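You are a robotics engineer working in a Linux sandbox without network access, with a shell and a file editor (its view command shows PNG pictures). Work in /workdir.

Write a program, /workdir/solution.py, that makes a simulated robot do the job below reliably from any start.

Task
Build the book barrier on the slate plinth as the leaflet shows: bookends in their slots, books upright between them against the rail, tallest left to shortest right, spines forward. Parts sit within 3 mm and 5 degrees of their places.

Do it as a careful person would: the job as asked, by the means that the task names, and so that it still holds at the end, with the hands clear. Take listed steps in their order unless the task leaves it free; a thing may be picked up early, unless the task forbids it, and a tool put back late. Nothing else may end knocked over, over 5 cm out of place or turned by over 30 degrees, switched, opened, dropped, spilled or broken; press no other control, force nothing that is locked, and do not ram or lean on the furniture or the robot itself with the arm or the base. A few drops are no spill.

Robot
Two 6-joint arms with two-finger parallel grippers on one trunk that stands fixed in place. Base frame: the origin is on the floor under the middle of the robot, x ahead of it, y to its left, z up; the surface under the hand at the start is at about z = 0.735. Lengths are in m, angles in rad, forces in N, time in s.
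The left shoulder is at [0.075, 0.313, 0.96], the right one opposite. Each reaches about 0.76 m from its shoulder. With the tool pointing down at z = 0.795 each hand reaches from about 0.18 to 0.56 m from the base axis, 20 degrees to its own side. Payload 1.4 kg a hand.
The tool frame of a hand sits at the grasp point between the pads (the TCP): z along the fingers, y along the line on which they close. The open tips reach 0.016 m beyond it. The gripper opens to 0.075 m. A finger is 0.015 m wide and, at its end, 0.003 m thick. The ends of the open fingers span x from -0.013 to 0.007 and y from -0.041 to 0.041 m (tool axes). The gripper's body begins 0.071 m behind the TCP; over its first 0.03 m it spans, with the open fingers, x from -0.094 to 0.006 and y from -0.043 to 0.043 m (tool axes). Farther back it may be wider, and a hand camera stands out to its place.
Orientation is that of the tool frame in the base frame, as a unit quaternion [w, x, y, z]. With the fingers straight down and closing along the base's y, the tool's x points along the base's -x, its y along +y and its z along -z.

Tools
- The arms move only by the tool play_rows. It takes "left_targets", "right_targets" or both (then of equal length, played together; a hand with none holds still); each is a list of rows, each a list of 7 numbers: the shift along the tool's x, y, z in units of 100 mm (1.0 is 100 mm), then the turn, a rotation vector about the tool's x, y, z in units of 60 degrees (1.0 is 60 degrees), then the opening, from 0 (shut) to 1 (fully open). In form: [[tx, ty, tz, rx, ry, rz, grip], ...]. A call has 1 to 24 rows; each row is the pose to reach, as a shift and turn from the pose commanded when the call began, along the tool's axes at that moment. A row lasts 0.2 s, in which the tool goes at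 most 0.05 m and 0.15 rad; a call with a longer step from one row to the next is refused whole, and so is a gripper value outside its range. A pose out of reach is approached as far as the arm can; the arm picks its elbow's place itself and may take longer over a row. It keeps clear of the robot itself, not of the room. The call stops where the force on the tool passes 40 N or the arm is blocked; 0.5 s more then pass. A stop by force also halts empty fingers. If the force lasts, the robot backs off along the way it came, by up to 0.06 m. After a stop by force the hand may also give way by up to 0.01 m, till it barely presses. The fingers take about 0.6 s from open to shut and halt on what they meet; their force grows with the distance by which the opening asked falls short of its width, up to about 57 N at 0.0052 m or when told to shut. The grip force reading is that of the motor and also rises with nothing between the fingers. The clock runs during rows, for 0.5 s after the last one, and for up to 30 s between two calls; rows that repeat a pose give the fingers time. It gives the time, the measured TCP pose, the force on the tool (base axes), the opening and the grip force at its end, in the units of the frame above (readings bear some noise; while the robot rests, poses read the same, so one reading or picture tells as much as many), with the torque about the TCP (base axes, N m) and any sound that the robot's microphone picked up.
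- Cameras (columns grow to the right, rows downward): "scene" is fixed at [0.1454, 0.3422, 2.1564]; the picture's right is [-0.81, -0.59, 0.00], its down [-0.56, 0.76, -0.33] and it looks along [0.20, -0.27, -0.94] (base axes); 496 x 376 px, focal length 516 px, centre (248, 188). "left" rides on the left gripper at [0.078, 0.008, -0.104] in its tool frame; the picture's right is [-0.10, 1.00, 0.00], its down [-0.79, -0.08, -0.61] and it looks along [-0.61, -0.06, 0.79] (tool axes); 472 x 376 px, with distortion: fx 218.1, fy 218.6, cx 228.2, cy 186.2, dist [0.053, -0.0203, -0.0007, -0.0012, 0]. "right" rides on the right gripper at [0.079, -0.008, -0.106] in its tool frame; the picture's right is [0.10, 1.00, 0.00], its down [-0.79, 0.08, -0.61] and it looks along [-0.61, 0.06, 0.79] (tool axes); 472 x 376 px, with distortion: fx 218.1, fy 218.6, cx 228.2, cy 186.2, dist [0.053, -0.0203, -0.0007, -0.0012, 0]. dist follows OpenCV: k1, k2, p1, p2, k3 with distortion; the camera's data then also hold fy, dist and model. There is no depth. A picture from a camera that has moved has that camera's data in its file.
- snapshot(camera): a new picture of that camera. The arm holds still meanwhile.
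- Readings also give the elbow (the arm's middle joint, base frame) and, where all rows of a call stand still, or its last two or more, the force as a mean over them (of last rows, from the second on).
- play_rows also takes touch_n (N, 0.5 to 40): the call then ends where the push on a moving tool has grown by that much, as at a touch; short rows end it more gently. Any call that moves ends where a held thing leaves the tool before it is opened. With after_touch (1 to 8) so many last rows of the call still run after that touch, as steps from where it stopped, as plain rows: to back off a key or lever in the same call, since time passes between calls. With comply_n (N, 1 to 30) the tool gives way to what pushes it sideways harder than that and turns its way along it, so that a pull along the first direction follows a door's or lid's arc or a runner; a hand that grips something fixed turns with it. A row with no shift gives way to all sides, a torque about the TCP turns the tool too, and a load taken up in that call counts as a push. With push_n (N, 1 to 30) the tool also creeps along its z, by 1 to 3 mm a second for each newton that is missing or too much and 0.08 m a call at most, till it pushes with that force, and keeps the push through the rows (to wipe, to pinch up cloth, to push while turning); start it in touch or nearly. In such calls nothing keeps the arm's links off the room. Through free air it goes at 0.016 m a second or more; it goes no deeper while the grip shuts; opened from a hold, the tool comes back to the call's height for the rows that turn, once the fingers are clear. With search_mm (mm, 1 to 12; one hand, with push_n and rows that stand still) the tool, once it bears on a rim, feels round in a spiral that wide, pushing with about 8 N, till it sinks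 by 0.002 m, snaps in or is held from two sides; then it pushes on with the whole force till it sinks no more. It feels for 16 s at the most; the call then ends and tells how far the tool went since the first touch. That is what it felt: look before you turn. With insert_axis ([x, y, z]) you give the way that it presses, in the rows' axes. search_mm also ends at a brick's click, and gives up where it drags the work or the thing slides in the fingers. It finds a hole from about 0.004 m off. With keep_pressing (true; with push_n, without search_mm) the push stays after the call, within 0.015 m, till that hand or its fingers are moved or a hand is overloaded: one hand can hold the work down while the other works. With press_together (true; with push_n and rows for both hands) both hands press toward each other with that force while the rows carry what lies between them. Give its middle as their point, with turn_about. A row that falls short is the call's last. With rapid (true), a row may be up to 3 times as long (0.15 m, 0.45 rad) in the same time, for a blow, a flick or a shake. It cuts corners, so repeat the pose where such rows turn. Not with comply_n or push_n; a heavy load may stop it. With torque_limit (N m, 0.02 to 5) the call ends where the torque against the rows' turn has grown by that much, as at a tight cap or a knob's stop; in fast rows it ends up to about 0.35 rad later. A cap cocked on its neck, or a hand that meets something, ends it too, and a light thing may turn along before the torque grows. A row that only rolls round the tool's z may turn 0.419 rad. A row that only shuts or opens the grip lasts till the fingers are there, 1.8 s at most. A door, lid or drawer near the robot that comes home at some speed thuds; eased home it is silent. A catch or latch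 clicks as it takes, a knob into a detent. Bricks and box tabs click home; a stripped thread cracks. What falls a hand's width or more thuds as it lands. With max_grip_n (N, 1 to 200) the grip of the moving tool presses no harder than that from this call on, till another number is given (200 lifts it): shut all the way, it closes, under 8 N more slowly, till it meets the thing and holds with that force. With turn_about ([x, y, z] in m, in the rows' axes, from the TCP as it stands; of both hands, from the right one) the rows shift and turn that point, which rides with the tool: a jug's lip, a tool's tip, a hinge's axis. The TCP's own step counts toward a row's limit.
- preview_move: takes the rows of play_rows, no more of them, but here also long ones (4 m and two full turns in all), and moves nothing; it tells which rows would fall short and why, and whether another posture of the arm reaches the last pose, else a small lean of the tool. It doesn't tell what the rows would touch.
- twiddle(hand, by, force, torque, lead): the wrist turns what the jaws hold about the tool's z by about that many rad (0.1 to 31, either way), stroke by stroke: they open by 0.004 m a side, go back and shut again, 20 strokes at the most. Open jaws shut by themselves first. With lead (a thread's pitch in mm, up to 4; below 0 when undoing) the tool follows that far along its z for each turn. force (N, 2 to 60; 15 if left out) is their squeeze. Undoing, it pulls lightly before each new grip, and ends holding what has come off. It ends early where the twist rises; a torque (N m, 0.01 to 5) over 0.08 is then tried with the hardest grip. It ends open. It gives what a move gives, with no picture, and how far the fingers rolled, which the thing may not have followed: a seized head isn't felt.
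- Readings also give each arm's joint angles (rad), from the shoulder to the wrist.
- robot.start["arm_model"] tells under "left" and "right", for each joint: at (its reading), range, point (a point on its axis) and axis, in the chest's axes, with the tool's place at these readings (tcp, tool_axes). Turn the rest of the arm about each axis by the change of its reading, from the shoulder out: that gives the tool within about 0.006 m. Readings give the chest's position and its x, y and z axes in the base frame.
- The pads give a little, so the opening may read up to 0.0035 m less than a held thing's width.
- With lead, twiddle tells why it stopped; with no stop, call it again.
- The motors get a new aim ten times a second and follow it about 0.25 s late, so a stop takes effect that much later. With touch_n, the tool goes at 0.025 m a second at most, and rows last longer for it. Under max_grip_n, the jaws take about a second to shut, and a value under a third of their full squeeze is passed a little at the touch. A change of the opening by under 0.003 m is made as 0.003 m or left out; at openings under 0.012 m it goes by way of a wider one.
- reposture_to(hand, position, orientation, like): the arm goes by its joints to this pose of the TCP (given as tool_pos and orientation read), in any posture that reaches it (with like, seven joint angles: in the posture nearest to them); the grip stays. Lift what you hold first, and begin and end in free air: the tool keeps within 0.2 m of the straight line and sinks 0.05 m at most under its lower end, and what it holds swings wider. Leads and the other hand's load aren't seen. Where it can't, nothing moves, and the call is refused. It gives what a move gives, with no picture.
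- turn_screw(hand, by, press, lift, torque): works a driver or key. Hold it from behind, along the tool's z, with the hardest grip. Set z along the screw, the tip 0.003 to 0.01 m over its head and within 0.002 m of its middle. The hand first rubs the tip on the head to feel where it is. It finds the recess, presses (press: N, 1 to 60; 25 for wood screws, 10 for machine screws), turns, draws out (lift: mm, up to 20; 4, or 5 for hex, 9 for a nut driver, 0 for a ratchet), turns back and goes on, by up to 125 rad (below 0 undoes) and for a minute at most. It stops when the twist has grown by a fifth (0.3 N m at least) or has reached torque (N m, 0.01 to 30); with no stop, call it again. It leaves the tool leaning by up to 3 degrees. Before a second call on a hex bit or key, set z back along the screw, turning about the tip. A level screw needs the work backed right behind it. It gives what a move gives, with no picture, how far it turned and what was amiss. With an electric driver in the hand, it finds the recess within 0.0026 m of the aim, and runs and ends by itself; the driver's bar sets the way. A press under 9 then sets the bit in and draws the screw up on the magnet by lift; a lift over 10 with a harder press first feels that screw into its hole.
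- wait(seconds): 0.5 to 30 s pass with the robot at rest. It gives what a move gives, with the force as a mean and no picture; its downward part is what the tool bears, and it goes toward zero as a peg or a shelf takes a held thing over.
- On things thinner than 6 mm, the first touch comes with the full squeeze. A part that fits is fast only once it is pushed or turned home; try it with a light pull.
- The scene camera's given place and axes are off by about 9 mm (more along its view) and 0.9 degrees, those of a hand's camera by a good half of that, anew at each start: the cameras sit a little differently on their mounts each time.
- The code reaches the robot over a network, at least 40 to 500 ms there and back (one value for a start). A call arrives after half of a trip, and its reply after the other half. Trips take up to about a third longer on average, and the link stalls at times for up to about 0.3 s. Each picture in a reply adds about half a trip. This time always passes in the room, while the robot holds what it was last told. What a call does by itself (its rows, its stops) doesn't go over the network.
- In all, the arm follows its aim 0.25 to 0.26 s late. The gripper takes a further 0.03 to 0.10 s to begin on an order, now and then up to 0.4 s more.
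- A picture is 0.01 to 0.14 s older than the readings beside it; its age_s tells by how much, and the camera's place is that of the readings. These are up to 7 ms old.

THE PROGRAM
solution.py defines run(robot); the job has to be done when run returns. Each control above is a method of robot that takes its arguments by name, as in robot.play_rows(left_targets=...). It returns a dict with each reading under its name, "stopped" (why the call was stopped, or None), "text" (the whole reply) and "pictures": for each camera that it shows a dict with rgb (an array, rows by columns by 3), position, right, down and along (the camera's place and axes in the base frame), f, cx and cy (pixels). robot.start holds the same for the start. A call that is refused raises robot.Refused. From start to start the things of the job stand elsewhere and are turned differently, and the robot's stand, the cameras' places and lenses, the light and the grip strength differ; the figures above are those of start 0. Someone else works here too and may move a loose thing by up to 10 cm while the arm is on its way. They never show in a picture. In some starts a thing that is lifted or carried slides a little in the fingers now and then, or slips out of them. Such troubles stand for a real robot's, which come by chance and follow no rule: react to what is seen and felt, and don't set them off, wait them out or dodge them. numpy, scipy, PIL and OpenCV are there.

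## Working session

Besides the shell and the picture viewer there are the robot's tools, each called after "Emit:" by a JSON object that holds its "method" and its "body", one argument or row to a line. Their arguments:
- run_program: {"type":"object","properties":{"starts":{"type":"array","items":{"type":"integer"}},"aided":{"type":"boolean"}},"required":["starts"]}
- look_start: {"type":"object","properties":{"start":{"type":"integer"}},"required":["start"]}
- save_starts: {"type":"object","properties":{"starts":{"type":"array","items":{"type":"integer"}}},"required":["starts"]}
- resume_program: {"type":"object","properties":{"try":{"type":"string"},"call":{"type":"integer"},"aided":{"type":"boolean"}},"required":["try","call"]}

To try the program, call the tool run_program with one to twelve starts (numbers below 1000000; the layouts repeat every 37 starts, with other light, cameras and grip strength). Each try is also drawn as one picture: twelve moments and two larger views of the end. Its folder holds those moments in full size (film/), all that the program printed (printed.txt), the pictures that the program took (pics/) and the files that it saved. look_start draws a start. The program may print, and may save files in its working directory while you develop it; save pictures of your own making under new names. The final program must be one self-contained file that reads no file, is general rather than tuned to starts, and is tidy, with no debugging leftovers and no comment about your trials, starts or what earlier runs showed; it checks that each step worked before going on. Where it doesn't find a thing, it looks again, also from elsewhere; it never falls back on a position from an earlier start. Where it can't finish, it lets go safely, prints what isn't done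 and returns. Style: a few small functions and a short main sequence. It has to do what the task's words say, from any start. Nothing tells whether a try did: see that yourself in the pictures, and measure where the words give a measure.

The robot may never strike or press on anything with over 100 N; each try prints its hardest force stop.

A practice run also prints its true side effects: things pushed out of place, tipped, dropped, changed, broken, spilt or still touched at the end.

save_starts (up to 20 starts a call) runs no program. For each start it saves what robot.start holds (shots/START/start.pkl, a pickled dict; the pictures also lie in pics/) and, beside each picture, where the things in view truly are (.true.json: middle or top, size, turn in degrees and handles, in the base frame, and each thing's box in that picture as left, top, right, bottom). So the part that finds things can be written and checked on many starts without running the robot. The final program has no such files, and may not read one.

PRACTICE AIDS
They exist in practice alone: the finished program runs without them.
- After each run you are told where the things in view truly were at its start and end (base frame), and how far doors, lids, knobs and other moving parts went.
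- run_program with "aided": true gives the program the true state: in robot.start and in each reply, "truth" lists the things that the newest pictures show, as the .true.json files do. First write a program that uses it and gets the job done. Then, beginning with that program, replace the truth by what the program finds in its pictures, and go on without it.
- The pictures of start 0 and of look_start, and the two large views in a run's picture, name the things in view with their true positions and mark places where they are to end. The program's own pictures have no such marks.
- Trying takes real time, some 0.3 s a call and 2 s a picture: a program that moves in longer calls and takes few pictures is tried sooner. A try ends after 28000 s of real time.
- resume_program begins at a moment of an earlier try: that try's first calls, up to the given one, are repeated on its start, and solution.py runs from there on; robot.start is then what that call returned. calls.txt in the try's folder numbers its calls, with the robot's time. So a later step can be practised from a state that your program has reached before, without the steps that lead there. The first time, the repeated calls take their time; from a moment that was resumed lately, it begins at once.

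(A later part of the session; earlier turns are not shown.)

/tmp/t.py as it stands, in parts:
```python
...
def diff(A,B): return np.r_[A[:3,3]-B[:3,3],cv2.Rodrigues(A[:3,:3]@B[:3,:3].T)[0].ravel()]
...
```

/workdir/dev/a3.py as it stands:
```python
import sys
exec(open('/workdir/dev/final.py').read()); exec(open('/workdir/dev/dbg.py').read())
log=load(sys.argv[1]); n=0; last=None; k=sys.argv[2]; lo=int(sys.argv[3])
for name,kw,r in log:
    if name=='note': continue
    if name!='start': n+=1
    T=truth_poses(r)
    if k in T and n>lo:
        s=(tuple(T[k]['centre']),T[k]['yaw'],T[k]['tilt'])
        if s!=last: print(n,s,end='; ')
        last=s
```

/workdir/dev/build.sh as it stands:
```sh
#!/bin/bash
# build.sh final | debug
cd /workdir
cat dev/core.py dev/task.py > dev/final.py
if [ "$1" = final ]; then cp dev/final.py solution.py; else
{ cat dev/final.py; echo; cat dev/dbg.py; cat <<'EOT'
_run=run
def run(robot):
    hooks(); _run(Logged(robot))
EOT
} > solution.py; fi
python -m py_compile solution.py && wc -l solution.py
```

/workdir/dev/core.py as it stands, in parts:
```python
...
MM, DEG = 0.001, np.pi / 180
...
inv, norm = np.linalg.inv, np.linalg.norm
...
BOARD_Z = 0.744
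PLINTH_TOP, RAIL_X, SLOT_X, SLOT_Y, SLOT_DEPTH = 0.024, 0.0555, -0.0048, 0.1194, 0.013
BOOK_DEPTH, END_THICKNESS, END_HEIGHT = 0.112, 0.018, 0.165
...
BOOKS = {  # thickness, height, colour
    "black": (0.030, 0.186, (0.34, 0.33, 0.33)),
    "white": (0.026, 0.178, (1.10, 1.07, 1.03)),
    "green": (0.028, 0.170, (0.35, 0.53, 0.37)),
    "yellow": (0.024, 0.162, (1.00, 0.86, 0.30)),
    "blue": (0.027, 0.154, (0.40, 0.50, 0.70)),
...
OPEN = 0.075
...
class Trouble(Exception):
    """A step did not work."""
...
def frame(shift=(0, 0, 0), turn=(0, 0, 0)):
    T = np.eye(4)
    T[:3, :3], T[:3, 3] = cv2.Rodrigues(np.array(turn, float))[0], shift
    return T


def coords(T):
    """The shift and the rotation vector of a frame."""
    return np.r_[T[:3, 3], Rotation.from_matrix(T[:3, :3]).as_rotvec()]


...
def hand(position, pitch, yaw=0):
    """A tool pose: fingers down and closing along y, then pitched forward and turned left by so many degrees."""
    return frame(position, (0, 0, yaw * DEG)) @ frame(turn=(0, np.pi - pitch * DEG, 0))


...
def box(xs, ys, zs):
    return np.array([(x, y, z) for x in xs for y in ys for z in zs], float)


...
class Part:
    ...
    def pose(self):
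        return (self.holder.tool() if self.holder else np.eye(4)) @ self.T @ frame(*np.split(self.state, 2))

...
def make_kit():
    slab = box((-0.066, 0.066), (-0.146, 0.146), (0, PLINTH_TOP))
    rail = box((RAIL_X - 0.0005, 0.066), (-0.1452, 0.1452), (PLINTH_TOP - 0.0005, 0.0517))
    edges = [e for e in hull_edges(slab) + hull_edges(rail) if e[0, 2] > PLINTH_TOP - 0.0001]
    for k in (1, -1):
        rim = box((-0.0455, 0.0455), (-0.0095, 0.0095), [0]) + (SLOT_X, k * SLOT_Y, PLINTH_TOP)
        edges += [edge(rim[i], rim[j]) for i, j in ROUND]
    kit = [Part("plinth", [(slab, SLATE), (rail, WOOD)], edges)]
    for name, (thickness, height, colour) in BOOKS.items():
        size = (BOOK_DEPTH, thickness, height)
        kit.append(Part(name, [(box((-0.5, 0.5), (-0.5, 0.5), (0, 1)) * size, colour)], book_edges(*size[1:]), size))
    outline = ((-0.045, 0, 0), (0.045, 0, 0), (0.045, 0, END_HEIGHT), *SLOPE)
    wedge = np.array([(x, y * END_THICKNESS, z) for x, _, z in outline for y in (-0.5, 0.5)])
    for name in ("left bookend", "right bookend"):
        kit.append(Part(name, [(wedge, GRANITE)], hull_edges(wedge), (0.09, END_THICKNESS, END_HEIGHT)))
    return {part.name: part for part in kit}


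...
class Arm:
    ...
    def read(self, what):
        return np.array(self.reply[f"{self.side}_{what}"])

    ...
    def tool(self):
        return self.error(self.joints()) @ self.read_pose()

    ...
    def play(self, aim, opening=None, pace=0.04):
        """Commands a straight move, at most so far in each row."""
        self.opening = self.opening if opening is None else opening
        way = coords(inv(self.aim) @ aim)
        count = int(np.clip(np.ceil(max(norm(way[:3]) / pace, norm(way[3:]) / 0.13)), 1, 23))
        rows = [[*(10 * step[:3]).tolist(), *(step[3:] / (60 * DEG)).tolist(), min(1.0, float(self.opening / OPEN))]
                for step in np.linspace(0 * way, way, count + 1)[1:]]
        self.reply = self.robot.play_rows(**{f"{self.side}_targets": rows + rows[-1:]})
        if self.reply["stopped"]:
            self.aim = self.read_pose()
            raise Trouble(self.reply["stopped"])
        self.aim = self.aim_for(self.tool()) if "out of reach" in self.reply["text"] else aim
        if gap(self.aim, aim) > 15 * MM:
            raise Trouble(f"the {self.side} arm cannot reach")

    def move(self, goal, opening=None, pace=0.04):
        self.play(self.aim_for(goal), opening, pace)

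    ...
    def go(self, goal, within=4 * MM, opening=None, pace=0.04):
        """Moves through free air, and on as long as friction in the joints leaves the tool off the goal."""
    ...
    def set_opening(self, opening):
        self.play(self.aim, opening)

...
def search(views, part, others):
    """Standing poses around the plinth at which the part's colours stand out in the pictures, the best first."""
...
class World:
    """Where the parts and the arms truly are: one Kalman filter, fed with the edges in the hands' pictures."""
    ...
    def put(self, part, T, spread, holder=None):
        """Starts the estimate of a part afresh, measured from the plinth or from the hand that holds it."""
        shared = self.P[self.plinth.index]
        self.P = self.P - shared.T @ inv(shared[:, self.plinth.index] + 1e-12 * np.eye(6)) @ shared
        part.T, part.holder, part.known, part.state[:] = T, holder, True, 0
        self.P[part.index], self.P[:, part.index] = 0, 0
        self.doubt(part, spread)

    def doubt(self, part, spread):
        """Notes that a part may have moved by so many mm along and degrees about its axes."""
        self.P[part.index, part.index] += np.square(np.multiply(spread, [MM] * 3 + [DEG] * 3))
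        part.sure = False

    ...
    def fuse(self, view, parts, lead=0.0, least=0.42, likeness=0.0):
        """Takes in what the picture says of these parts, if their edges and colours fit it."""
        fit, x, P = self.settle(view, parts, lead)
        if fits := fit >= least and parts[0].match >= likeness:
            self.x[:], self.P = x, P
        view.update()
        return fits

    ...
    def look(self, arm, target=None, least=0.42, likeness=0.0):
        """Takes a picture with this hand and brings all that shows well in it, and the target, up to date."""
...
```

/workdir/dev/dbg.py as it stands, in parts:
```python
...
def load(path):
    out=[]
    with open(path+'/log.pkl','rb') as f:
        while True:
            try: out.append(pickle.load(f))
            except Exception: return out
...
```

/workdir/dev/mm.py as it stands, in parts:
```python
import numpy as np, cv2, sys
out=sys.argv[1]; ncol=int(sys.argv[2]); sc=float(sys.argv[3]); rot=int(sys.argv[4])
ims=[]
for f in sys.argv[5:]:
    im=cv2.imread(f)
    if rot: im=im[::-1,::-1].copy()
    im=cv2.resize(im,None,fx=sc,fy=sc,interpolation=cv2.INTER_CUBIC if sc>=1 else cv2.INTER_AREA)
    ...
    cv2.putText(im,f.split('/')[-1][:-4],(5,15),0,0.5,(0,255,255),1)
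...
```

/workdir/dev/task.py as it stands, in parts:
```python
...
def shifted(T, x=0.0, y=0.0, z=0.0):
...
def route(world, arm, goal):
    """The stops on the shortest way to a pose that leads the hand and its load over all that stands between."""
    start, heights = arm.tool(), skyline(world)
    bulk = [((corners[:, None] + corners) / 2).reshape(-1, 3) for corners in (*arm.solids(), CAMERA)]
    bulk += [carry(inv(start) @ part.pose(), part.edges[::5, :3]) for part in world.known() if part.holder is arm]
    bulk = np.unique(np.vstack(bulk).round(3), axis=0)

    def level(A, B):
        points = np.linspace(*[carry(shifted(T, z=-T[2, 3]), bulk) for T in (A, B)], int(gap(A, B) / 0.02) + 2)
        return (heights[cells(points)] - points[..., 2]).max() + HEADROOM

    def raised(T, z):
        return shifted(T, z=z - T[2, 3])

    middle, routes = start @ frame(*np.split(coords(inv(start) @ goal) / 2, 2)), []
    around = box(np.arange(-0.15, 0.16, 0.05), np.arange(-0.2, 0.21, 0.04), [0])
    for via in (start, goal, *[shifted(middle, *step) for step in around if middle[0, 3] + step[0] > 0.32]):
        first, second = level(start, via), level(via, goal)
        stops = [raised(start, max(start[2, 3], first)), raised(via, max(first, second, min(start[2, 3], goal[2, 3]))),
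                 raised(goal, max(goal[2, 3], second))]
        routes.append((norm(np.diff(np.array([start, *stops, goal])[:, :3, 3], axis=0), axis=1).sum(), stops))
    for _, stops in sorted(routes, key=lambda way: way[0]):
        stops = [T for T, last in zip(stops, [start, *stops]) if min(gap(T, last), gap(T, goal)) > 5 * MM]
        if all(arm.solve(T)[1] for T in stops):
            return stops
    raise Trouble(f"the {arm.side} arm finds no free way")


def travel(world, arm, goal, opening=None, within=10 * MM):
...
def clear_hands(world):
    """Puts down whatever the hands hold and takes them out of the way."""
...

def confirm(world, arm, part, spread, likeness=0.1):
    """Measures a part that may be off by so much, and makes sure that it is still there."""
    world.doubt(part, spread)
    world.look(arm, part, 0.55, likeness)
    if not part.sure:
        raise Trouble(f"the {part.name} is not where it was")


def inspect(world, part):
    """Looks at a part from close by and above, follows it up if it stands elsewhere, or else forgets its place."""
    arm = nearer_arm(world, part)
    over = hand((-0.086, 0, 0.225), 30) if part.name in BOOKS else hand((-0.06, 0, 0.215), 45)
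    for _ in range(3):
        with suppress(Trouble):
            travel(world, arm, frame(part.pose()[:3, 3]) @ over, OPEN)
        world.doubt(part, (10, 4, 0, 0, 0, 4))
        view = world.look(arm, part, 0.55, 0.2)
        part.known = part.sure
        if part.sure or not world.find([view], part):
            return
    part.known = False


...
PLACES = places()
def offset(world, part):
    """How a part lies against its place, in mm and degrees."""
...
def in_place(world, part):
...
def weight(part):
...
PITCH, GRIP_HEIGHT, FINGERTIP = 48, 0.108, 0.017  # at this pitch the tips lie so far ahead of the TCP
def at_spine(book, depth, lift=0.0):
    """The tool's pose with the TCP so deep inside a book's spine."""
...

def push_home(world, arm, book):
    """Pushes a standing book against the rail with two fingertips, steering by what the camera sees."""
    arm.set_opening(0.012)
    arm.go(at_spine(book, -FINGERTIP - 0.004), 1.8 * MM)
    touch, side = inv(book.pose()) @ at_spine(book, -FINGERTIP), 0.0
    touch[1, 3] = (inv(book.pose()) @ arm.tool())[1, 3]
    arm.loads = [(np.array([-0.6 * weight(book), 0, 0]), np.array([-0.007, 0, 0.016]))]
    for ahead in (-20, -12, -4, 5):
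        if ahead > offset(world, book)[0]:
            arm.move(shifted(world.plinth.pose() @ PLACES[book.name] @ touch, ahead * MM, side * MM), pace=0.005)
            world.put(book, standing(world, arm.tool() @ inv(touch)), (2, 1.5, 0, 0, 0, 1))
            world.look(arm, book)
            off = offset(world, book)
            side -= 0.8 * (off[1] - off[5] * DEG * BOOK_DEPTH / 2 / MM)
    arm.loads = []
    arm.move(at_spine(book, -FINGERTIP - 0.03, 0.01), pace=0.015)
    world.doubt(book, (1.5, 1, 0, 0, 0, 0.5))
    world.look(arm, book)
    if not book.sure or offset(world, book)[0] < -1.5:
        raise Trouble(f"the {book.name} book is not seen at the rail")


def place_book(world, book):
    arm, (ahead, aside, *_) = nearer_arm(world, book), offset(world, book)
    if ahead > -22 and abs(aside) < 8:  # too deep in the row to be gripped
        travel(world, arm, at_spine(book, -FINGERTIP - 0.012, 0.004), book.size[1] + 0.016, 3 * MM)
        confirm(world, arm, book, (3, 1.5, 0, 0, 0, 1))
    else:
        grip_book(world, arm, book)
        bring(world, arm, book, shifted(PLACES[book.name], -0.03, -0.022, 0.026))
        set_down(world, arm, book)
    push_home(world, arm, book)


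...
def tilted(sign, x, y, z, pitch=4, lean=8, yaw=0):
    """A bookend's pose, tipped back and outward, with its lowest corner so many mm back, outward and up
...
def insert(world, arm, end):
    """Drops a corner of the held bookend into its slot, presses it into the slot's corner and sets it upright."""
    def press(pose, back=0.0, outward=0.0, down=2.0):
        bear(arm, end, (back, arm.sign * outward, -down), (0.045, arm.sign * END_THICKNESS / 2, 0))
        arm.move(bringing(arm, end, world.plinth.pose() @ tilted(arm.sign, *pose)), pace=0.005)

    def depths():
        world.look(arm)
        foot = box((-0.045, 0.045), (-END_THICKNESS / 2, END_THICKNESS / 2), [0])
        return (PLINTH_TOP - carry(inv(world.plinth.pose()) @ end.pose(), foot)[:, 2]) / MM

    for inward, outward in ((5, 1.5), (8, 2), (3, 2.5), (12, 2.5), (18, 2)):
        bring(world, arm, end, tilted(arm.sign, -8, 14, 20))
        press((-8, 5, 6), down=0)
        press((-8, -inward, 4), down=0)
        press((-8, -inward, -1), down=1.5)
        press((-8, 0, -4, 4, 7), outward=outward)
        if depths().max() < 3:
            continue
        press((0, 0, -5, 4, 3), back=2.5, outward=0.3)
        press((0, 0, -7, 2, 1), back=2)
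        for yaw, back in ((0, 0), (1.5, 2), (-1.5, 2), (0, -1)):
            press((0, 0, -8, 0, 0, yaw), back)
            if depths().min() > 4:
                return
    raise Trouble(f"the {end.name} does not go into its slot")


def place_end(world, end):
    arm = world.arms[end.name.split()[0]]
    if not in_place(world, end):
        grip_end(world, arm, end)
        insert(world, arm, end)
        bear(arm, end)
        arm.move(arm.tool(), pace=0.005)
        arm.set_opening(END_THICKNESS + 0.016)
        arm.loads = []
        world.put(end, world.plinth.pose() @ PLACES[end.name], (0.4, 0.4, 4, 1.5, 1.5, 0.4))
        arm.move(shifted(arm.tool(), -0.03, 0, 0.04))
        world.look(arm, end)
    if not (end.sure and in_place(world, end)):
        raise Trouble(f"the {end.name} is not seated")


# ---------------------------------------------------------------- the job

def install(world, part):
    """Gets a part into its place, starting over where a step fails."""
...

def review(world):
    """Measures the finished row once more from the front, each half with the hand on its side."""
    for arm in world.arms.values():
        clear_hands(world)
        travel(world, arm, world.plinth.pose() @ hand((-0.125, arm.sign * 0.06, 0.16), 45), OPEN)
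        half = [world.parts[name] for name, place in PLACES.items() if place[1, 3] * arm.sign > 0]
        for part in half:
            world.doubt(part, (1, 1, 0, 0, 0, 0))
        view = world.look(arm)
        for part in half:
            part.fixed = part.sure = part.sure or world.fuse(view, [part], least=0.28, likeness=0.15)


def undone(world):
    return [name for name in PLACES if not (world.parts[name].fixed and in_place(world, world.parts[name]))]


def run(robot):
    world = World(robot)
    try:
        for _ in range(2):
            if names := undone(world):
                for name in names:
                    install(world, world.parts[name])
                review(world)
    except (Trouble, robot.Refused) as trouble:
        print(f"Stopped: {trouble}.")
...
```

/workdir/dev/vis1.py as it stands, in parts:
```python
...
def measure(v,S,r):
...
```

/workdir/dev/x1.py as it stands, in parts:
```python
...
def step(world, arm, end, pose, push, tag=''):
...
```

```bash
cd /workdir && awk 'NR>=560 && NR<=596' runs/025_start69/notes.txt | cut -c1-220; python dev/mm.py view/a.png 2 0.8 0 runs/025_start69/v29{1,4,6,8}.jpg runs/025_start69/v30{0,2}.jpg 2>&1 | tail -1; ls runs/025_start69/v29* runs/025_start69/v30*
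```

```text
      blue: est [-29.5 -16.7 100.9] rot [ 0.1 -0.2 -0.1]  true [-31. -17. 101.] yaw -1.0 tilt 0  diff [ 1.5  0.3 -0.1]
>> let_go blue
#289 l at [384.2  51.7 875.8] err [-0.5 -0.8  0.3] [-0. -0.  0.] F [0.1 0.1 0. ] g 0.0267
#290 l at [384.1  51.8 875.5]  F [ 0.6 -0.7 -0.5] g 0.0426
#291 l at [353.   52.4 879.7] err [ 0.3  0.5 -0.3] [ 0.3 -0.2 -0.1] F [ 0.3 -1.3 -0.9] g 0.0426
#292 look left placed=True plih:148/0.50/0.29 blak:109/0.84/0.22 whie:84/0.69/0.36 gren:63/0.93/0.38 yelw:104/0.74/0.15 blue:98/0.83/0.06 bron:46/0.78/0.47 orae:155/0.70/0.38 lefd:30/0.84/0.44 rigd:34/0.76/0.67
      off blue [-29.4   0.3   0.    0.    0.   -0.6]
      blue: est [-29.9 -16.8 101. ] rot [ 0.   0.  -0.6]  true [-31. -16. 101.] yaw -1.0 tilt 0  diff [ 1.1 -0.8  0. ]
>> push_home blue
#293 l at [352.5  53.7 878.1]  F [ 0.5 -0.7  0.9] g 0.0117
#294 l at [357.2  52.4 878.7] err [-1.3 -0.8  2.7] [-0.3 -0.4  0.1] F [ 0.  -0.2 -0.4] g 0.0117
#295 l at [358.1  53.3 875.3] err [-0.4  0.1 -0.7] [ 0.1 -0.2 -0.2] F [-1.4  0.3  0. ] g 0.0117
#296 l at [373.3  51.7 877.2] err [ 1.4 -0.8  1.2] [-0.3 -0.4  0. ] F [-1.5  0.7 -0.3] g 0.0117
#297 look left placed=True plih:165/0.57/0.41 blak:122/0.81/0.28 whie:106/0.62/0.45 gren:94/0.93/0.54 yelw:79/0.85/0.31 blue:64/0.90/0.26 bron:32/0.91/0.52 orae:132/0.73/0.51 lefd:26/0.80/0.55 rigd:38/0.72/0.60
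      off blue [-18.5   0.    0.    0.    0.   -0.4]
      blue: est [-19.  -17.1 101. ] rot [ 0.   0.  -0.4]  true [-20. -17. 101.] yaw 0.0 tilt 0  diff [ 1.  -0.1  0. ]
#298 l at [382.   52.9 878.9] err [2.  0.7 2.9] [-0.1 -0.8  0.2] F [-0.7  0.6  0.1] g 0.0117
#299 look left placed=True plih:183/0.64/0.40 blak:129/0.82/0.27 whie:110/0.60/0.44 gren:95/0.93/0.54 yelw:75/0.69/0.38 blue:62/0.75/0.29 bron:31/0.96/0.52 orae:105/0.70/0.47 lefd:28/0.74/0.52 rigd:41/0.67/0.69
      off blue [-7.3 -0.1  0.   0.   0.   0.2]
      blue: est [ -7.8 -17.2 101. ] rot [0.  0.  0.2]  true [-10. -17. 101.] yaw 0.0 tilt 0  diff [ 2.2 -0.2  0. ]
#300 l at [388.4  52.6 878.6] err [0.5 0.1 2.6] [-0.2 -0.8  0.1] F [-1.7  0.4  0.8] g 0.0117
#301 look left placed=True plih:191/0.68/0.44 blak:135/0.83/0.30 whie:117/0.60/0.48 gren:98/0.94/0.55 yelw:85/0.64/0.36 blue:64/0.72/0.25 bron:28/0.99/0.50 orae:91/0.67/0.45 lefd:28/0.81/0.53 rigd:43/0.72/0.69
      off blue [-1.9 -0.2  0.   0.   0.  -0.1]
      blue: est [ -2.4 -17.3 101. ] rot [ 0.   0.  -0.1]  true [ -4. -17. 101.] yaw 0.0 tilt 0  diff [ 1.6 -0.3  0. ]
#302 l at [393.3  51.4 874.4] err [-3.6 -1.2 -1.6] [ 0.   0.3 -0.4] F [-3.3  0.3  0.8] g 0.0117
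#303 look left placed=True plih:193/0.65/0.45 blak:140/0.83/0.29 whie:119/0.59/0.51 gren:98/0.95/0.60 yelw:101/0.60/0.43 blue:58/0.72/0.29 bron:18/0.99/0.29 orae:91/0.66/0.47 lefd:28/0.79/0.64 rigd:43/0.72/0.66
      off blue [ 4.9 -1.   0.   0.   0.  -0.5]
      blue: est [  4.4 -18.1 101. ] rot [ 0.   0.  -0.5]  true [  0. -17. 103.] yaw 0.0 tilt 2  diff [ 4.4 -1.1 -2. ]
#304 l at [368.9  54.2 885.9] err [ 2.   2.2 -0.1] [-0.1  0.1 -0.1] F [ 2.  -2.3  0.3] g 0.0117
#305 look left placed=True plih:169/0.68/0.50 blak:121/0.81/0.34 whie:111/0.63/0.53 gren:90/0.93/0.59 yelw:87/0.58/0.50 blue:54/0.58/0.24 bron:38/0.76/0.64 orae:129/0.85/0.57 lefd:28/0.81/0.63 rigd:40/0.68/0.59
      off blue [ 6.3 -0.6  0.   0.   0.  -0.6]
      blue: est [  5.8 -17.7 101. ] rot [ 0.   0.  -0.6]  true [ -2. -17. 101.] yaw 0.0 tilt 0  diff [ 7.8 -0.7  0. ]
== done blue [ 6.3 -0.6  0.   0.   0.  -0.6] cpu 97 wall 731
checkpoint blue at call 305
>> install pink
#306 l at [ 297.5  380.7 1028.5] err [-2.5  0.7 -1.5] [ 0.1  0.1 -0. ] F [-0.4  0.2 -0.6] g 0.075
>> inspect pink

runs/025_start69/v292.jpg
runs/025_start69/v297.jpg
runs/025_start69/v299.jpg
runs/025_start69/v301.jpg
runs/025_start69/v303.jpg
runs/025_start69/v305.jpg
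runs/025_start69/v308.jpg
```

```bash
cd /workdir && grep -l "left the tool" runs/*/notes.txt; grep -h -B6 "^#.*left the tool" runs/*/notes.txt | grep -v "look\|est \[" | cut -c1-170 | head -60; ls runs | wc -l
```

```text
runs/014_start22/notes.txt
runs/023_start22/notes.txt
runs/025_start12/notes.txt
#110 r at [ 443.8 -182.8  906.7] err [10.3  3.3 10.9] [ 0.7 -2.6 -0.2] F [-0.2  0.8  1.6] g 0.0299
#111 r at [ 443.1 -183.   906.4] err [ 9.6  3.1 10.6] [ 0.8 -2.7 -0.2] F [1.  0.7 2.5] g 0.0299
#112 r at [ 442.8 -183.7  905.8] err [ 9.3  2.4 10. ] [ 0.8 -2.7 -0.1] F [2.1 1.2 4.1] g 0.0299
#113 r at [ 442.3 -182.7  905.4] err [8.8 3.4 9.6] [ 0.8 -2.7 -0.1] F [1.6 1.3 5.8] g 0.0297
#114 r at [ 442.2 -183.4  905.1] err [8.7 2.7 9.3] [ 0.9 -2.6 -0.1] F [1.8 0.2 4.9] g 0.0297
*** d=9 p=40 lifted call 115 tilt 0 hand pitch change -3.0 centre rel [ 12.2  -1.3 -70.4] 0.0297 56.2
#116 r at [ 448.7 -180.6  974.1] err [15.3  5.5 18.4] [ 1.3 -4.9 -0.3] F [0.9 1.  1.9] g 0.0 stopped in row 4 (right hand): the held thing left the tool; the commanded po
--
#59 l at [659.7 339.  912.6] err [-0.3 -0.2 -5.7] [-0.   0.5  0.1] F [-1.3  0.  -5.8] g 0.0178
      imprint 0.97 
>> insert left bookend
>> bring left bookend
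#61 l at [676.1 338.4 998.2] err [16.3 -0.5 25.8] [ 0.2 -6.3 -0.2] F [-1.8 -0.3 -1.3] g 0.0 stopped in row 3 (left hand): the held thing left the tool; the commanded pose
--
#320 r at [ 424.7 -253.3  866.4] err [ 0.5  0.4 -2.5] [-0.1 -0.1 -0.1] F [ 0.2 -1.  -3.2] g 0.0238
      imprint 0.99 
>> bring pink
#322 r at [ 434.1 -253.  1021.5] err [10.1  1.5 12.7] [ 0.5 -3.5 -0.1] F [-0.7  0.5 -0.5] g 0.0 stopped in row 5 (right hand): the held thing left the tool; the commanded
--
>> insert right bookend
>> bring right bookend
#463 r at [ 670.2 -200.6  926.4] err [ 2.6 -0.1  0.3] [ 0.3 -0.5 -0. ] F [ 6.1  0.5 -4.7] g 0.0178
      imprint 0.98 
#465 r at [ 585.8 -153.3 1078.5] err [ 54.8 -10.7   0.9] [ 1.5 -9.   0.1] F [1.  0.5 0.2] g 0.0 stopped in row 5 (right hand): the held thing left the tool; the commanded
--
>> insert right bookend
>> bring right bookend
#429 r at [ 605.9 -207.4  924.3] err [ 1.8 -0.5 -2.4] [-0.3 -0.   0. ] F [ 1.   0.3 -5.6] g 0.0177
      imprint 0.96 
#431 r at [ 525.6 -162.7 1064.5] err [ 57.5 -14.  -13. ] [ 0.6 -7.5 -0.4] F [ 0.3 -0.2 -0.3] g 0.0 stopped in row 5 (right hand): the held thing left the tool; the comman
52
```

```bash
cd /workdir && awk 'NR>=140 && NR<=200' runs/025_start18/notes.txt | grep -v "est \[" | cut -c1-200
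```

```text
      off left bookend [-3.5 16.6 38.3 -7.8  3.7  0.3]
#73 l at [432.4 207.5 936.4] err [1.  1.2 2.9] [ 0.4 -0.4 -0.1] F [ 0.1  0.5 -4.5] g 0.0177
#74 l at [431.4 197.1 933. ] err [0.1 0.8 1.6] [ 0.1 -0.4 -0.2] F [-0.2 -0.1 -5.6] g 0.0177
#75 l at [429.4 198.4 925.9] err [-1.9  2.  -0.5] [0.3 0.7 0.2] F [ 1.   0.4 -4.2] g 0.0177
#76 l at [428.8 201.3 922.8] err [-2.5  2.7 -0.9] [0.4 0.8 0.2] F [-0.6 -0.8 -3.5] g 0.0177
      imprint 0.95 SLID [-2.4 -0.   0.7  0.   0.4  0. ]
#77 look left placed=True plih:100/0.78/0.59 whie:9/0.94/0.00 yelw:147/0.74/0.65 bron:44/0.73/0.46 lefd:64/0.84/0.73? rigd:13/0.69/0.65
      off left bookend [-14.7   0.2  14.   -7.    5.6  -0.1]
#78 l at [435.9 188.  920.8] err [-2.8  0.9 -1.9] [-0.5  0.8  0. ] F [-3.9  0.5 -6.4] g 0.0177
#79 l at [431.1 180.9 915.6] err [-1.9 -0.8 -4.2] [-0.2  1.4 -0.2] F [-1.4  0.9 -2.5] g 0.0177
#80 l at [424.4 178.  914.9] err [-3.1 -0.9 -2.8] [-0.4  1.3 -0.4] F [ 0.7  0.5 -0.6] g 0.0177
      imprint 0.97 SLID [-0.9  0.   0.   0.  -0.3  0. ]
#81 look left placed=True plih:98/0.76/0.63 yelw:134/0.77/0.68 lefd:64/0.88/0.70?
      off left bookend [-6.3  0.2  2.5 -0.2  1.5 -0.1]
#82 l at [424.9 179.6 915.1] err [ 0.2 -0.2  0.4] [ 0.1 -0.1  0.1] F [ 0.6 -0.2 -4.8] g 0.0177
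#83 l at [438.3 175.2 934. ]  F [-0.1  0.7 -0.8] g 0.0339
#84 l at [408.6 176.  971.7] err [ 0.3  0.9 -2.3] [-0.1  0.2 -0.3] F [ 1.   0.8 -0.7] g 0.0339
#85 look left placed=True plih:16/1.00/0.64 whie:15/0.91/0.00 yelw:102/0.61/0.43 bron:41/0.74/0.51 lefd:55/0.74/0.86 rigd:25/0.82/0.54
      off left bookend [-0.1 -0.   0.9 -0.   0.6  0.1]
== done left bookend [-0.1 -0.   0.9 -0.   0.6  0.1] cpu 35 wall 250
checkpoint left at call 85
>> install black
#86 l at [ 299.8  380.7 1026.8] err [-0.2  0.7 -3.2] [-0.1 -0.1  0.2] F [-0.2 -0.6 -0.9] g 0.0744
>> inspect black
#87 r at [ 333.7 -204.5  970.9] err [-2.5 -0.9  1.9] [0.1 0.1 0. ] F [-0.6 -0.3 -0.2] g 0.075
#88 look right placed=True plih:144/0.93/0.61 blak:116/0.76/0.45 gren:127/0.76/0.68 pink:110/0.80/0.77 orae:130/0.72/0.50 rigd:16/0.06/0.85
>> grip_book black
#89 r at [ 338.2 -203.4  933. ] err [-0.2 -0.3  1.2] [ 0.1  0.3 -0. ] F [ 0.8  1.1 -0.4] g 0.075
#90 r at [ 338.7 -204.   868.8] err [ 0.3 -0.9  4.8] [ 0.3 -0.2 -0.3] F [-0.2 -1.1  0.2] g 0.0459
#91 r at [ 337.3 -203.9  862.3] err [-1.1 -0.7 -1.7] [-0.1  0.   0.2] F [0.9 0.8 0.2] g 0.0459
#92 look right placed=True plih:126/0.72/0.63 blak:103/0.76/0.22 gren:139/0.52/0.58 pink:116/0.81/0.59 orae:112/0.53/0.29
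#93 r at [ 370.1 -203.7  850.5] err [-2.3 -0.5 -1.5] [ 0.1  0.3 -0.1] F [-1.  -0.7 -0.2] g 0.0459
#94 r at [ 372.  -202.5  852.6] err [-0.5  0.7  0.6] [-0.1 -0.2 -0.1] F [-1.1  0.7  0.4] g 0.0459
>> pick_up black
#95 r at [ 372.5 -203.5  852.7]  F [-1.7 -0.6 -0.1] g 0.0297
#96 look right placed=True plih:113/0.83/0.55 blak:77/0.74/0.30? gren:88/0.57/0.65 pink:136/0.86/0.68 orae:138/0.44/0.33
#97 r at [ 380.8 -199.2  877.8] err [8.7 3.4 8.7] [ 0.8 -2.5 -0.2] F [-0.3  0.4  0.6] g 0.03
      imprint 0.19 SLID [ 7.1  0.  -8.6  0.  -4.5 -0. ]
!! pick_up the black has slipped in the fingers
!! grip_book the black has slipped in the fingers
PRINT Starting over with the black: the black has slipped in the fingers.
>> put_back black
#99 r at [ 387.4 -199.1  875.3] err [14.9  4.  22.6] [ 0.8 -4.7 -0.6] F [-3.9  0.   9.6] g 0.0297
>> let_go black
#100 r at [ 388.  -199.5  876.7] err [ 0.6 -0.4  1.4] [-0.2 -0.2  0. ] F [-2.  -0.6 -0.5] g 0.0297
#101 r at [ 388.9 -198.5  877.7]  F [0.2 0.2 2.1] g 0.0459
#102 r at [ 387.  -199.7  966.1] err [-1.9 -1.2 -3.7] [-0.1  0.4  0.1] F [-0.1 -0.7 -1.4] g 0.0459
#103 r at [ 298.5 -380.  1028.7] err [-1.5 -0.  -1.3] [-0.  -0.2 -0. ] F [ 0.6  0.5 -0.5] g 0.0747
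>> inspect black
#104 r at [ 358.7 -201.   970.4] err [-2.3 -1.8  1.4] [ 0.  -0.1 -0. ] F [ 1.4  0.3 -0.4] g 0.0747
#105 look right placed=True plih:120/0.91/0.58 blak:110/0.78/0.51 gren:128/0.77/0.61 pink:117/0.78/0.71 orae:118/0.66/0.61 rigd:14/0.09/0.88
>> grip_book black
#106 r at [ 349.9 -200.8  972.8] err [-0.1 -0.6  0.9] [-0.1  0.2 -0. ] F [1.1 0.  0.4] g 0.0747
```

```bash
cd /workdir && cat > dev/a7.py <<'EOF'
# fit/match of the target at inspect / confirm looks, split by whether the estimate was right
import re,sys,glob,numpy as np
from collections import defaultdict
S=defaultdict(list); X=defaultdict(list)
for pat in sys.argv[1:]:
  for d in sorted(glob.glob(f'/workdir/runs/{pat}_start*')):
    L=open(d+'/notes.txt').read().splitlines(); step=None
    for i,l in enumerate(L):
        if l.startswith('>> '): step=l[3:].split(' ',1)
        if l.startswith('== done') and 'bookend' not in l: X[l.split()[2]].append(float(l.split('[')[1].split()[0]))
        if ' look ' in l and step and step[0] in('inspect','grip_book','grip_end') and len(step)>1:
            n=step[1]; m=re.search(n[:3]+n[-1]+r':(\d+)/([\d.]+)/([\d.]+)(\??)',l)
            df=[x for x in L[i+1:i+4] if x.strip().startswith(n+': est')]
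            if m and df:
                e=np.array(df[0].split('diff [')[1].rstrip(']').split(),float); tr=np.array(df[0].split('true [')[1].split(']')[0].split(),float)
                row=abs(tr[1])<130 and tr[0]<20
                S[(step[0],'end' if 'end' in n else n if n in('white','black') else 'book','row' if row else 'free','ok' if np.abs(e).max()<12 else 'WRONG')].append((float(m[2]),float(m[3]),int(m[1])))
for k in sorted(S):
    v=np.array(S[k]); print(k,len(v),'fit',np.percentile(v[:,0],[0,5,50,100]).round(2),'match',np.percentile(v[:,1],[0,5,50,100]).round(2),'shown',v[:,2].min())
for k,v in X.items(): print(k,np.round(np.median(v),2),np.round(np.percentile(v,[0,15,85,100]),1))
EOF
python dev/a7.py 023 024 025
```

```text
('grip_book', 'black', 'free', 'ok') 21 fit [0.63 0.67 0.75 0.83] match [0.11 0.12 0.19 0.25] shown 103.0
('grip_book', 'book', 'free', 'ok') 103 fit [0.68 0.71 0.83 0.95] match [0.2  0.23 0.33 0.57] shown 86.0
('grip_book', 'white', 'free', 'ok') 17 fit [0.74 0.77 0.86 0.93] match [0.15 0.16 0.22 0.34] shown 101.0
('grip_end', 'end', 'free', 'WRONG') 1 fit [0.44 0.44 0.44 0.44] match [0.21 0.21 0.21 0.21] shown 10.0
('grip_end', 'end', 'free', 'ok') 40 fit [0.76 0.83 0.9  0.96] match [0.61 0.64 0.74 0.85] shown 79.0
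('grip_end', 'end', 'row', 'ok') 4 fit [0.65 0.65 0.68 0.71] match [0.23 0.24 0.31 0.76] shown 80.0
('inspect', 'black', 'free', 'WRONG') 2 fit [0.12 0.12 0.15 0.17] match [0.4  0.4  0.42 0.44] shown 113.0
('inspect', 'black', 'free', 'ok') 39 fit [0.54 0.63 0.72 0.84] match [0.34 0.39 0.45 0.53] shown 106.0
('inspect', 'black', 'row', 'ok') 4 fit [0.71 0.72 0.76 0.77] match [0.17 0.19 0.3  0.38] shown 108.0
('inspect', 'book', 'free', 'ok') 128 fit [0.61 0.67 0.76 0.87] match [0.49 0.53 0.63 0.79] shown 94.0
('inspect', 'book', 'row', 'WRONG') 3 fit [0.44 0.44 0.46 0.5 ] match [0.37 0.37 0.39 0.5 ] shown 89.0
('inspect', 'book', 'row', 'ok') 216 fit [0.28 0.42 0.49 0.88] match [0.04 0.09 0.48 0.61] shown 85.0
('inspect', 'end', 'free', 'WRONG') 17 fit [0.12 0.2  0.39 0.76] match [0.02 0.02 0.29 0.51] shown 12.0
('inspect', 'end', 'free', 'ok') 41 fit [0.59 0.67 0.89 0.97] match [0.02 0.71 0.85 0.95] shown 66.0
('inspect', 'end', 'row', 'ok') 4 fit [0.66 0.67 0.76 0.84] match [0.41 0.41 0.45 0.78] shown 66.0
('inspect', 'white', 'free', 'ok') 18 fit [0.74 0.75 0.78 0.8 ] match [0.43 0.45 0.6  0.68] shown 105.0
black 0.5 [0.2 0.4 0.8 0.9]
white 0.6 [0.3 0.4 0.8 0.9]
green 0.3 [-0.8  0.   0.6  0.8]
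yellow 0.7 [0.2 0.4 0.9 1.2]
blue 0.65 [0.  0.2 5.7 6.3]
pink 0.6 [0.2 0.4 0.7 0.8]
brown 0.4 [-0.4  0.1  0.7  5.9]
orange 0.6 [0.4 0.5 0.9 5.6]
```

```bash
cd /workdir && python dev/a3.py runs/023_start22 "left bookend" 55 | cut -c1-400; echo; python dev/a3.py runs/023_start22 pink 315 | cut -c1-400; echo;  python dev/a3.py runs/023_start22 "right bookend" 455 | cut -c1-500; echo; sed -n 60,63p runs/023_start22/calls.txt | cut -c1-200; sed -n 320,324p runs/023_start22/calls.txt | cut -c1-200; sed -n 461,467p runs/023_start22/calls.txt | cut -c1-200;  sed -n 427,433p runs/025_start12/calls.txt | cut -c1-200
```

```text
56 ((0.65, 0.334, 0.826), -90.0, 0); 59 ((0.648, 0.334, 0.835), -90.0, 1); 61 ((0.648, 0.334, 0.826), -89.0, 0); 75 ((0.646, 0.334, 0.836), -89.0, 1); 77 ((0.648, 0.333, 0.901), -89.0, 0); 78 ((0.648, 0.333, 0.9), -89.0, 0); 79 ((0.608, 0.226, 0.9), -90.0, 5); 81 ((0.471, 0.212, 0.903), -89.0, 9); 83 ((0.473, 0.209, 0.878), -90.0, 9); 85 ((0.473, 0.199, 0.863), -90.0, 9); 86 ((0.472, 0.19, 0.86), 

316 ((0.475, -0.26, 0.817), -90.0, 0); 318 ((0.475, -0.258, 0.817), -90.0, 1); 320 ((0.475, -0.26, 0.83), -91.0, 1); 322 ((0.468, -0.257, 0.817), -91.0, 0); 331 ((0.469, -0.256, 0.817), -92.0, 1); 332 ((0.469, -0.256, 0.817), -92.0, 0); 333 ((0.467, -0.257, 0.83), -92.0, 1); 335 ((0.466, -0.257, 0.973), -92.0, 0); 337 ((0.457, -0.086, 0.974), -91.0, 1); 339 ((0.446, -0.003, 0.872), -90.0, 1); 341 

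456 ((0.65, -0.206, 0.826), -90.0, 0); 461 ((0.651, -0.206, 0.836), -90.0, 0); 463 ((0.654, -0.205, 0.847), -90.0, 1); 464 ((0.654, -0.204, 0.847), -90.0, 1); 465 ((0.595, -0.174, 0.827), -89.0, 0); 466 ((0.595, -0.174, 0.826), -89.0, 0); 494 ((0.595, -0.174, 0.827), -89.0, 0); 496 ((0.594, -0.174, 0.835), -89.0, 1); 498 ((0.598, -0.173, 0.897), -89.0, 0); 500 ((0.485, -0.085, 1.0), -89.0, 5); 502 ((0.475, -0.077, 1.006), -90.0, 9); 504 ((0.476, -0.077, 0.882), -90.0, 9); 506 ((0.478, -0.073, 0.

60 112.8 s snapshot
61 114.7 s play_rows
62 115.8 s play_rows
63 117.0 s play_rows
320 459.6 s play_rows
321 459.7 s snapshot
322 462.1 s play_rows
323 463.2 s play_rows
324 464.4 s play_rows
461 644.1 s play_rows
462 644.2 s snapshot
463 645.9 s play_rows
464 646.1 s snapshot
465 648.3 s play_rows
466 649.4 s play_rows
467 650.8 s play_rows
427 543.7 s play_rows
428 543.8 s snapshot
429 545.5 s play_rows
430 545.6 s snapshot
431 547.8 s play_rows
432 548.8 s play_rows
433 550.1 s play_rows
```

```bash
cd /workdir && cp dev/core.py dev/core_025.py && cp dev/task.py dev/task_025.py && python - <<'EOF'
import re
c=open('dev/core.py').read(); t=open('dev/task.py').read()
def sub(s,a,b):
    assert s.count(a)==1,(s.count(a),a); return s.replace(a,b)
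c=sub(c,"0.024, 0.0555, -0.0048","0.024, 0.056, -0.0048")
c=sub(c,"rail = box((RAIL_X - 0.0005, 0.066)","rail = box((RAIL_X - MM, 0.066)")
c=sub(c,'''        way = coords(inv(self.aim) @ aim)
        count = int(np.clip(np.ceil(max(norm(way[:3]) / pace, norm(way[3:]) / 0.13)), 1, 23))''',
'''        way, pace = coords(inv(self.aim) @ aim), min(pace, 0.022) if self.loads else pace
        count = int(np.clip(np.ceil(max(norm(way[:3]) / pace, norm(way[3:]) / 0.13)), 1, 23))''')
c=sub(c,'"""Commands a straight move, at most so far in each row."""','"""Commands a straight move, at most so far in each row, and gently with a load."""')

t=sub(t,'''    """The stops on the shortest way to a pose that leads the hand and its load over all that stands between."""''',
'''    """The stops on the shortest way to a pose that leads the hand over all that stands between;
    a load is lifted straight up and carried level where the arm can."""''')
t=sub(t,'''        stops = [raised(start, max(start[2, 3], first)), raised(via, max(first, second, min(start[2, 3], goal[2, 3]))),
                 raised(goal, max(goal[2, 3], second))]
        routes.append((norm(np.diff(np.array([start, *stops, goal])[:, :3, 3], axis=0), axis=1).sum(), stops))
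''','''        top = max(first, second, min(start[2, 3], goal[2, 3]))
        for lift, penalty in ((top, 0), (first, bool(arm.loads))):
            stops = [raised(start, max(start[2, 3], lift)), raised(via, top), raised(goal, max(goal[2, 3], second))]
            length = norm(np.diff(np.array([start, *stops, goal])[:, :3, 3], axis=0), axis=1).sum()
            routes.append((length + penalty, stops))
''')
t=sub(t,'''def confirm(world, arm, part, spread, likeness=0.1):
    """Measures a part that may be off by so much, and makes sure that it is still there."""
    world.doubt(part, spread)
    world.look(arm, part, 0.55, likeness)
    if not part.sure:
''','''def measure(world, arm, part, spread, likeness):
    """Looks for a part that may be off by so much; less of it shows in the row than when it stands free."""
    in_row = (np.abs(offset(world, part)[:2]) < (40, 8)).all()
    world.doubt(part, spread)
    return world.look(arm, part, *((0.35, 0.05) if in_row else (0.55, likeness if part.name in BOOKS else 0.55)))


def confirm(world, arm, part, spread):
    """Makes sure that a part right before the hand is still there."""
    measure(world, arm, part, spread, 0.07)
    if not part.sure:
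''')
t=sub(t,'''        world.doubt(part, (10, 4, 0, 0, 0, 4))
        view = world.look(arm, part, 0.55, 0.2)
''','''        view = measure(world, arm, part, (10, 4, 0, 0, 0, 4), 0.25)
''')
a=t.index('def push_home'); b=t.index('def place_book')
t=t[:a]+'''def push_home(world, arm, book):
    """Pushes a standing book against the rail with two fingertips, steering by what the camera sees."""
    arm.set_opening(0.012)
    arm.go(at_spine(book, -FINGERTIP - 0.004), 1.8 * MM)
    touch, side = inv(book.pose()) @ at_spine(book, -FINGERTIP), 0.0
    touch[1, 3] = (inv(book.pose()) @ arm.tool())[1, 3]
    arm.loads = [(np.array([-0.6 * weight(book), 0, 0]), np.array([-0.007, 0, 0.016]))]
    for ahead in (-20, -12, -5, 4):
        lacking = -offset(world, book)[0]
        if ahead > -lacking:
            arm.move(shifted(world.plinth.pose() @ PLACES[book.name] @ touch, ahead * MM, side * MM), pace=0.005)
            pushed = np.clip((inv(book.pose() @ touch) @ arm.tool())[2, 3] / np.sin(PITCH * DEG), 0, lacking * MM)
            world.put(book, book.pose() @ frame((pushed, 0, 0)), (1.5, 1.2, 0, 0, 0, 1))
        if -lacking < ahead < 0:
            world.look(arm, book)
            off = offset(world, book)
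            side = np.clip(side - 0.8 * (off[1] - off[5] * DEG * BOOK_DEPTH / 2 / MM), -3, 3)
    arm.loads = []
    arm.move(at_spine(book, -FINGERTIP - 0.03, 0.01), pace=0.015)
    view = world.look(arm, book, 0.35)
    if not book.sure or offset(world, book)[0] < -2:
        raise Trouble(f"the {book.name} book is not seen at the rail")
    at_rail = shifted(PLACES[book.name], y=offset(world, book)[1] * MM)
    world.put(book, world.plinth.pose() @ at_rail, (0.3, 0.7, 0, 0, 0, 0.3))
    book.sure = world.fuse(view, [book], least=0.25)


'''+t[b:]
t=sub(t,"            pushed = np.clip((inv(book.pose() @ touch) @ arm.tool())[2, 3] / np.sin(PITCH * DEG), 0, lacking * MM)\n",
"            pushed = np.clip((inv(book.pose()) @ arm.tool() - touch)[0, 3], 0, max(lacking, 0) * MM)\n")
t=sub(t,"tilted(arm.sign, -8, 14, 20)","tilted(arm.sign, -8, 23, 24)")
t=sub(t,'''        arm.move(shifted(arm.tool(), -0.03, 0, 0.04))
        world.look(arm, end)
    if not (end.sure and in_place(world, end)):
        raise Trouble(f"the {end.name} is not seated")
''','''        arm.move(shifted(arm.tool(), -0.03, 0, 0.04))
    travel(world, arm, frame(end.pose()[:3, 3]) @ hand((-0.045, -0.05, END_HEIGHT + 0.035), 45, 35), OPEN)
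    world.doubt(end, (0, 0, 3, 1, 1, 0))
    world.look(arm, end)
    if not (end.sure and in_place(world, end)):
        raise Trouble(f"the {end.name} is not seated")
''')
t=sub(t,"(0.4, 0.4, 4, 1.5, 1.5, 0.4))","(0.4, 0.4, 0.4, 0.4, 0.4, 0.4))")
a=t.index('def review')
t=t[:a]+'''def review(world):
    """Measures the finished row once more from above, each half with the hand on its side."""
    for arm in world.arms.values():
        clear_hands(world)
        travel(world, arm, world.plinth.pose() @ hand((-0.086, arm.sign * 0.06, 0.25), 30), OPEN)
        half = [world.parts[name] for name, place in PLACES.items() if place[1, 3] * arm.sign > 0]
        for part in half:
            world.doubt(part, (1.5, 0.7, 0, 0, 0, 0))
        view = world.look(arm)
        for part in half:
            part.fixed = part.sure or world.fuse(view, [part], least=0.3) or part.match > 0.2


def run(robot):
    world = World(robot)
    try:
        for name in PLACES:
            install(world, world.parts[name])
        review(world)
    except (Trouble, robot.Refused) as trouble:
        print(f"Stopped: {trouble}.")
    with suppress(Trouble, robot.Refused):
        clear_hands(world)
    undone = [name for name in PLACES if not (world.parts[name].fixed and in_place(world, world.parts[name]))]
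    print(f"Not seen in place: {', '.join(undone)}." if undone else "The barrier stands; all parts are in place.")
'''
open('dev/core.py','w').write(c); open('dev/task.py','w').write(t)
EOF
dev/build.sh debug
```

```text
1286 solution.py
```

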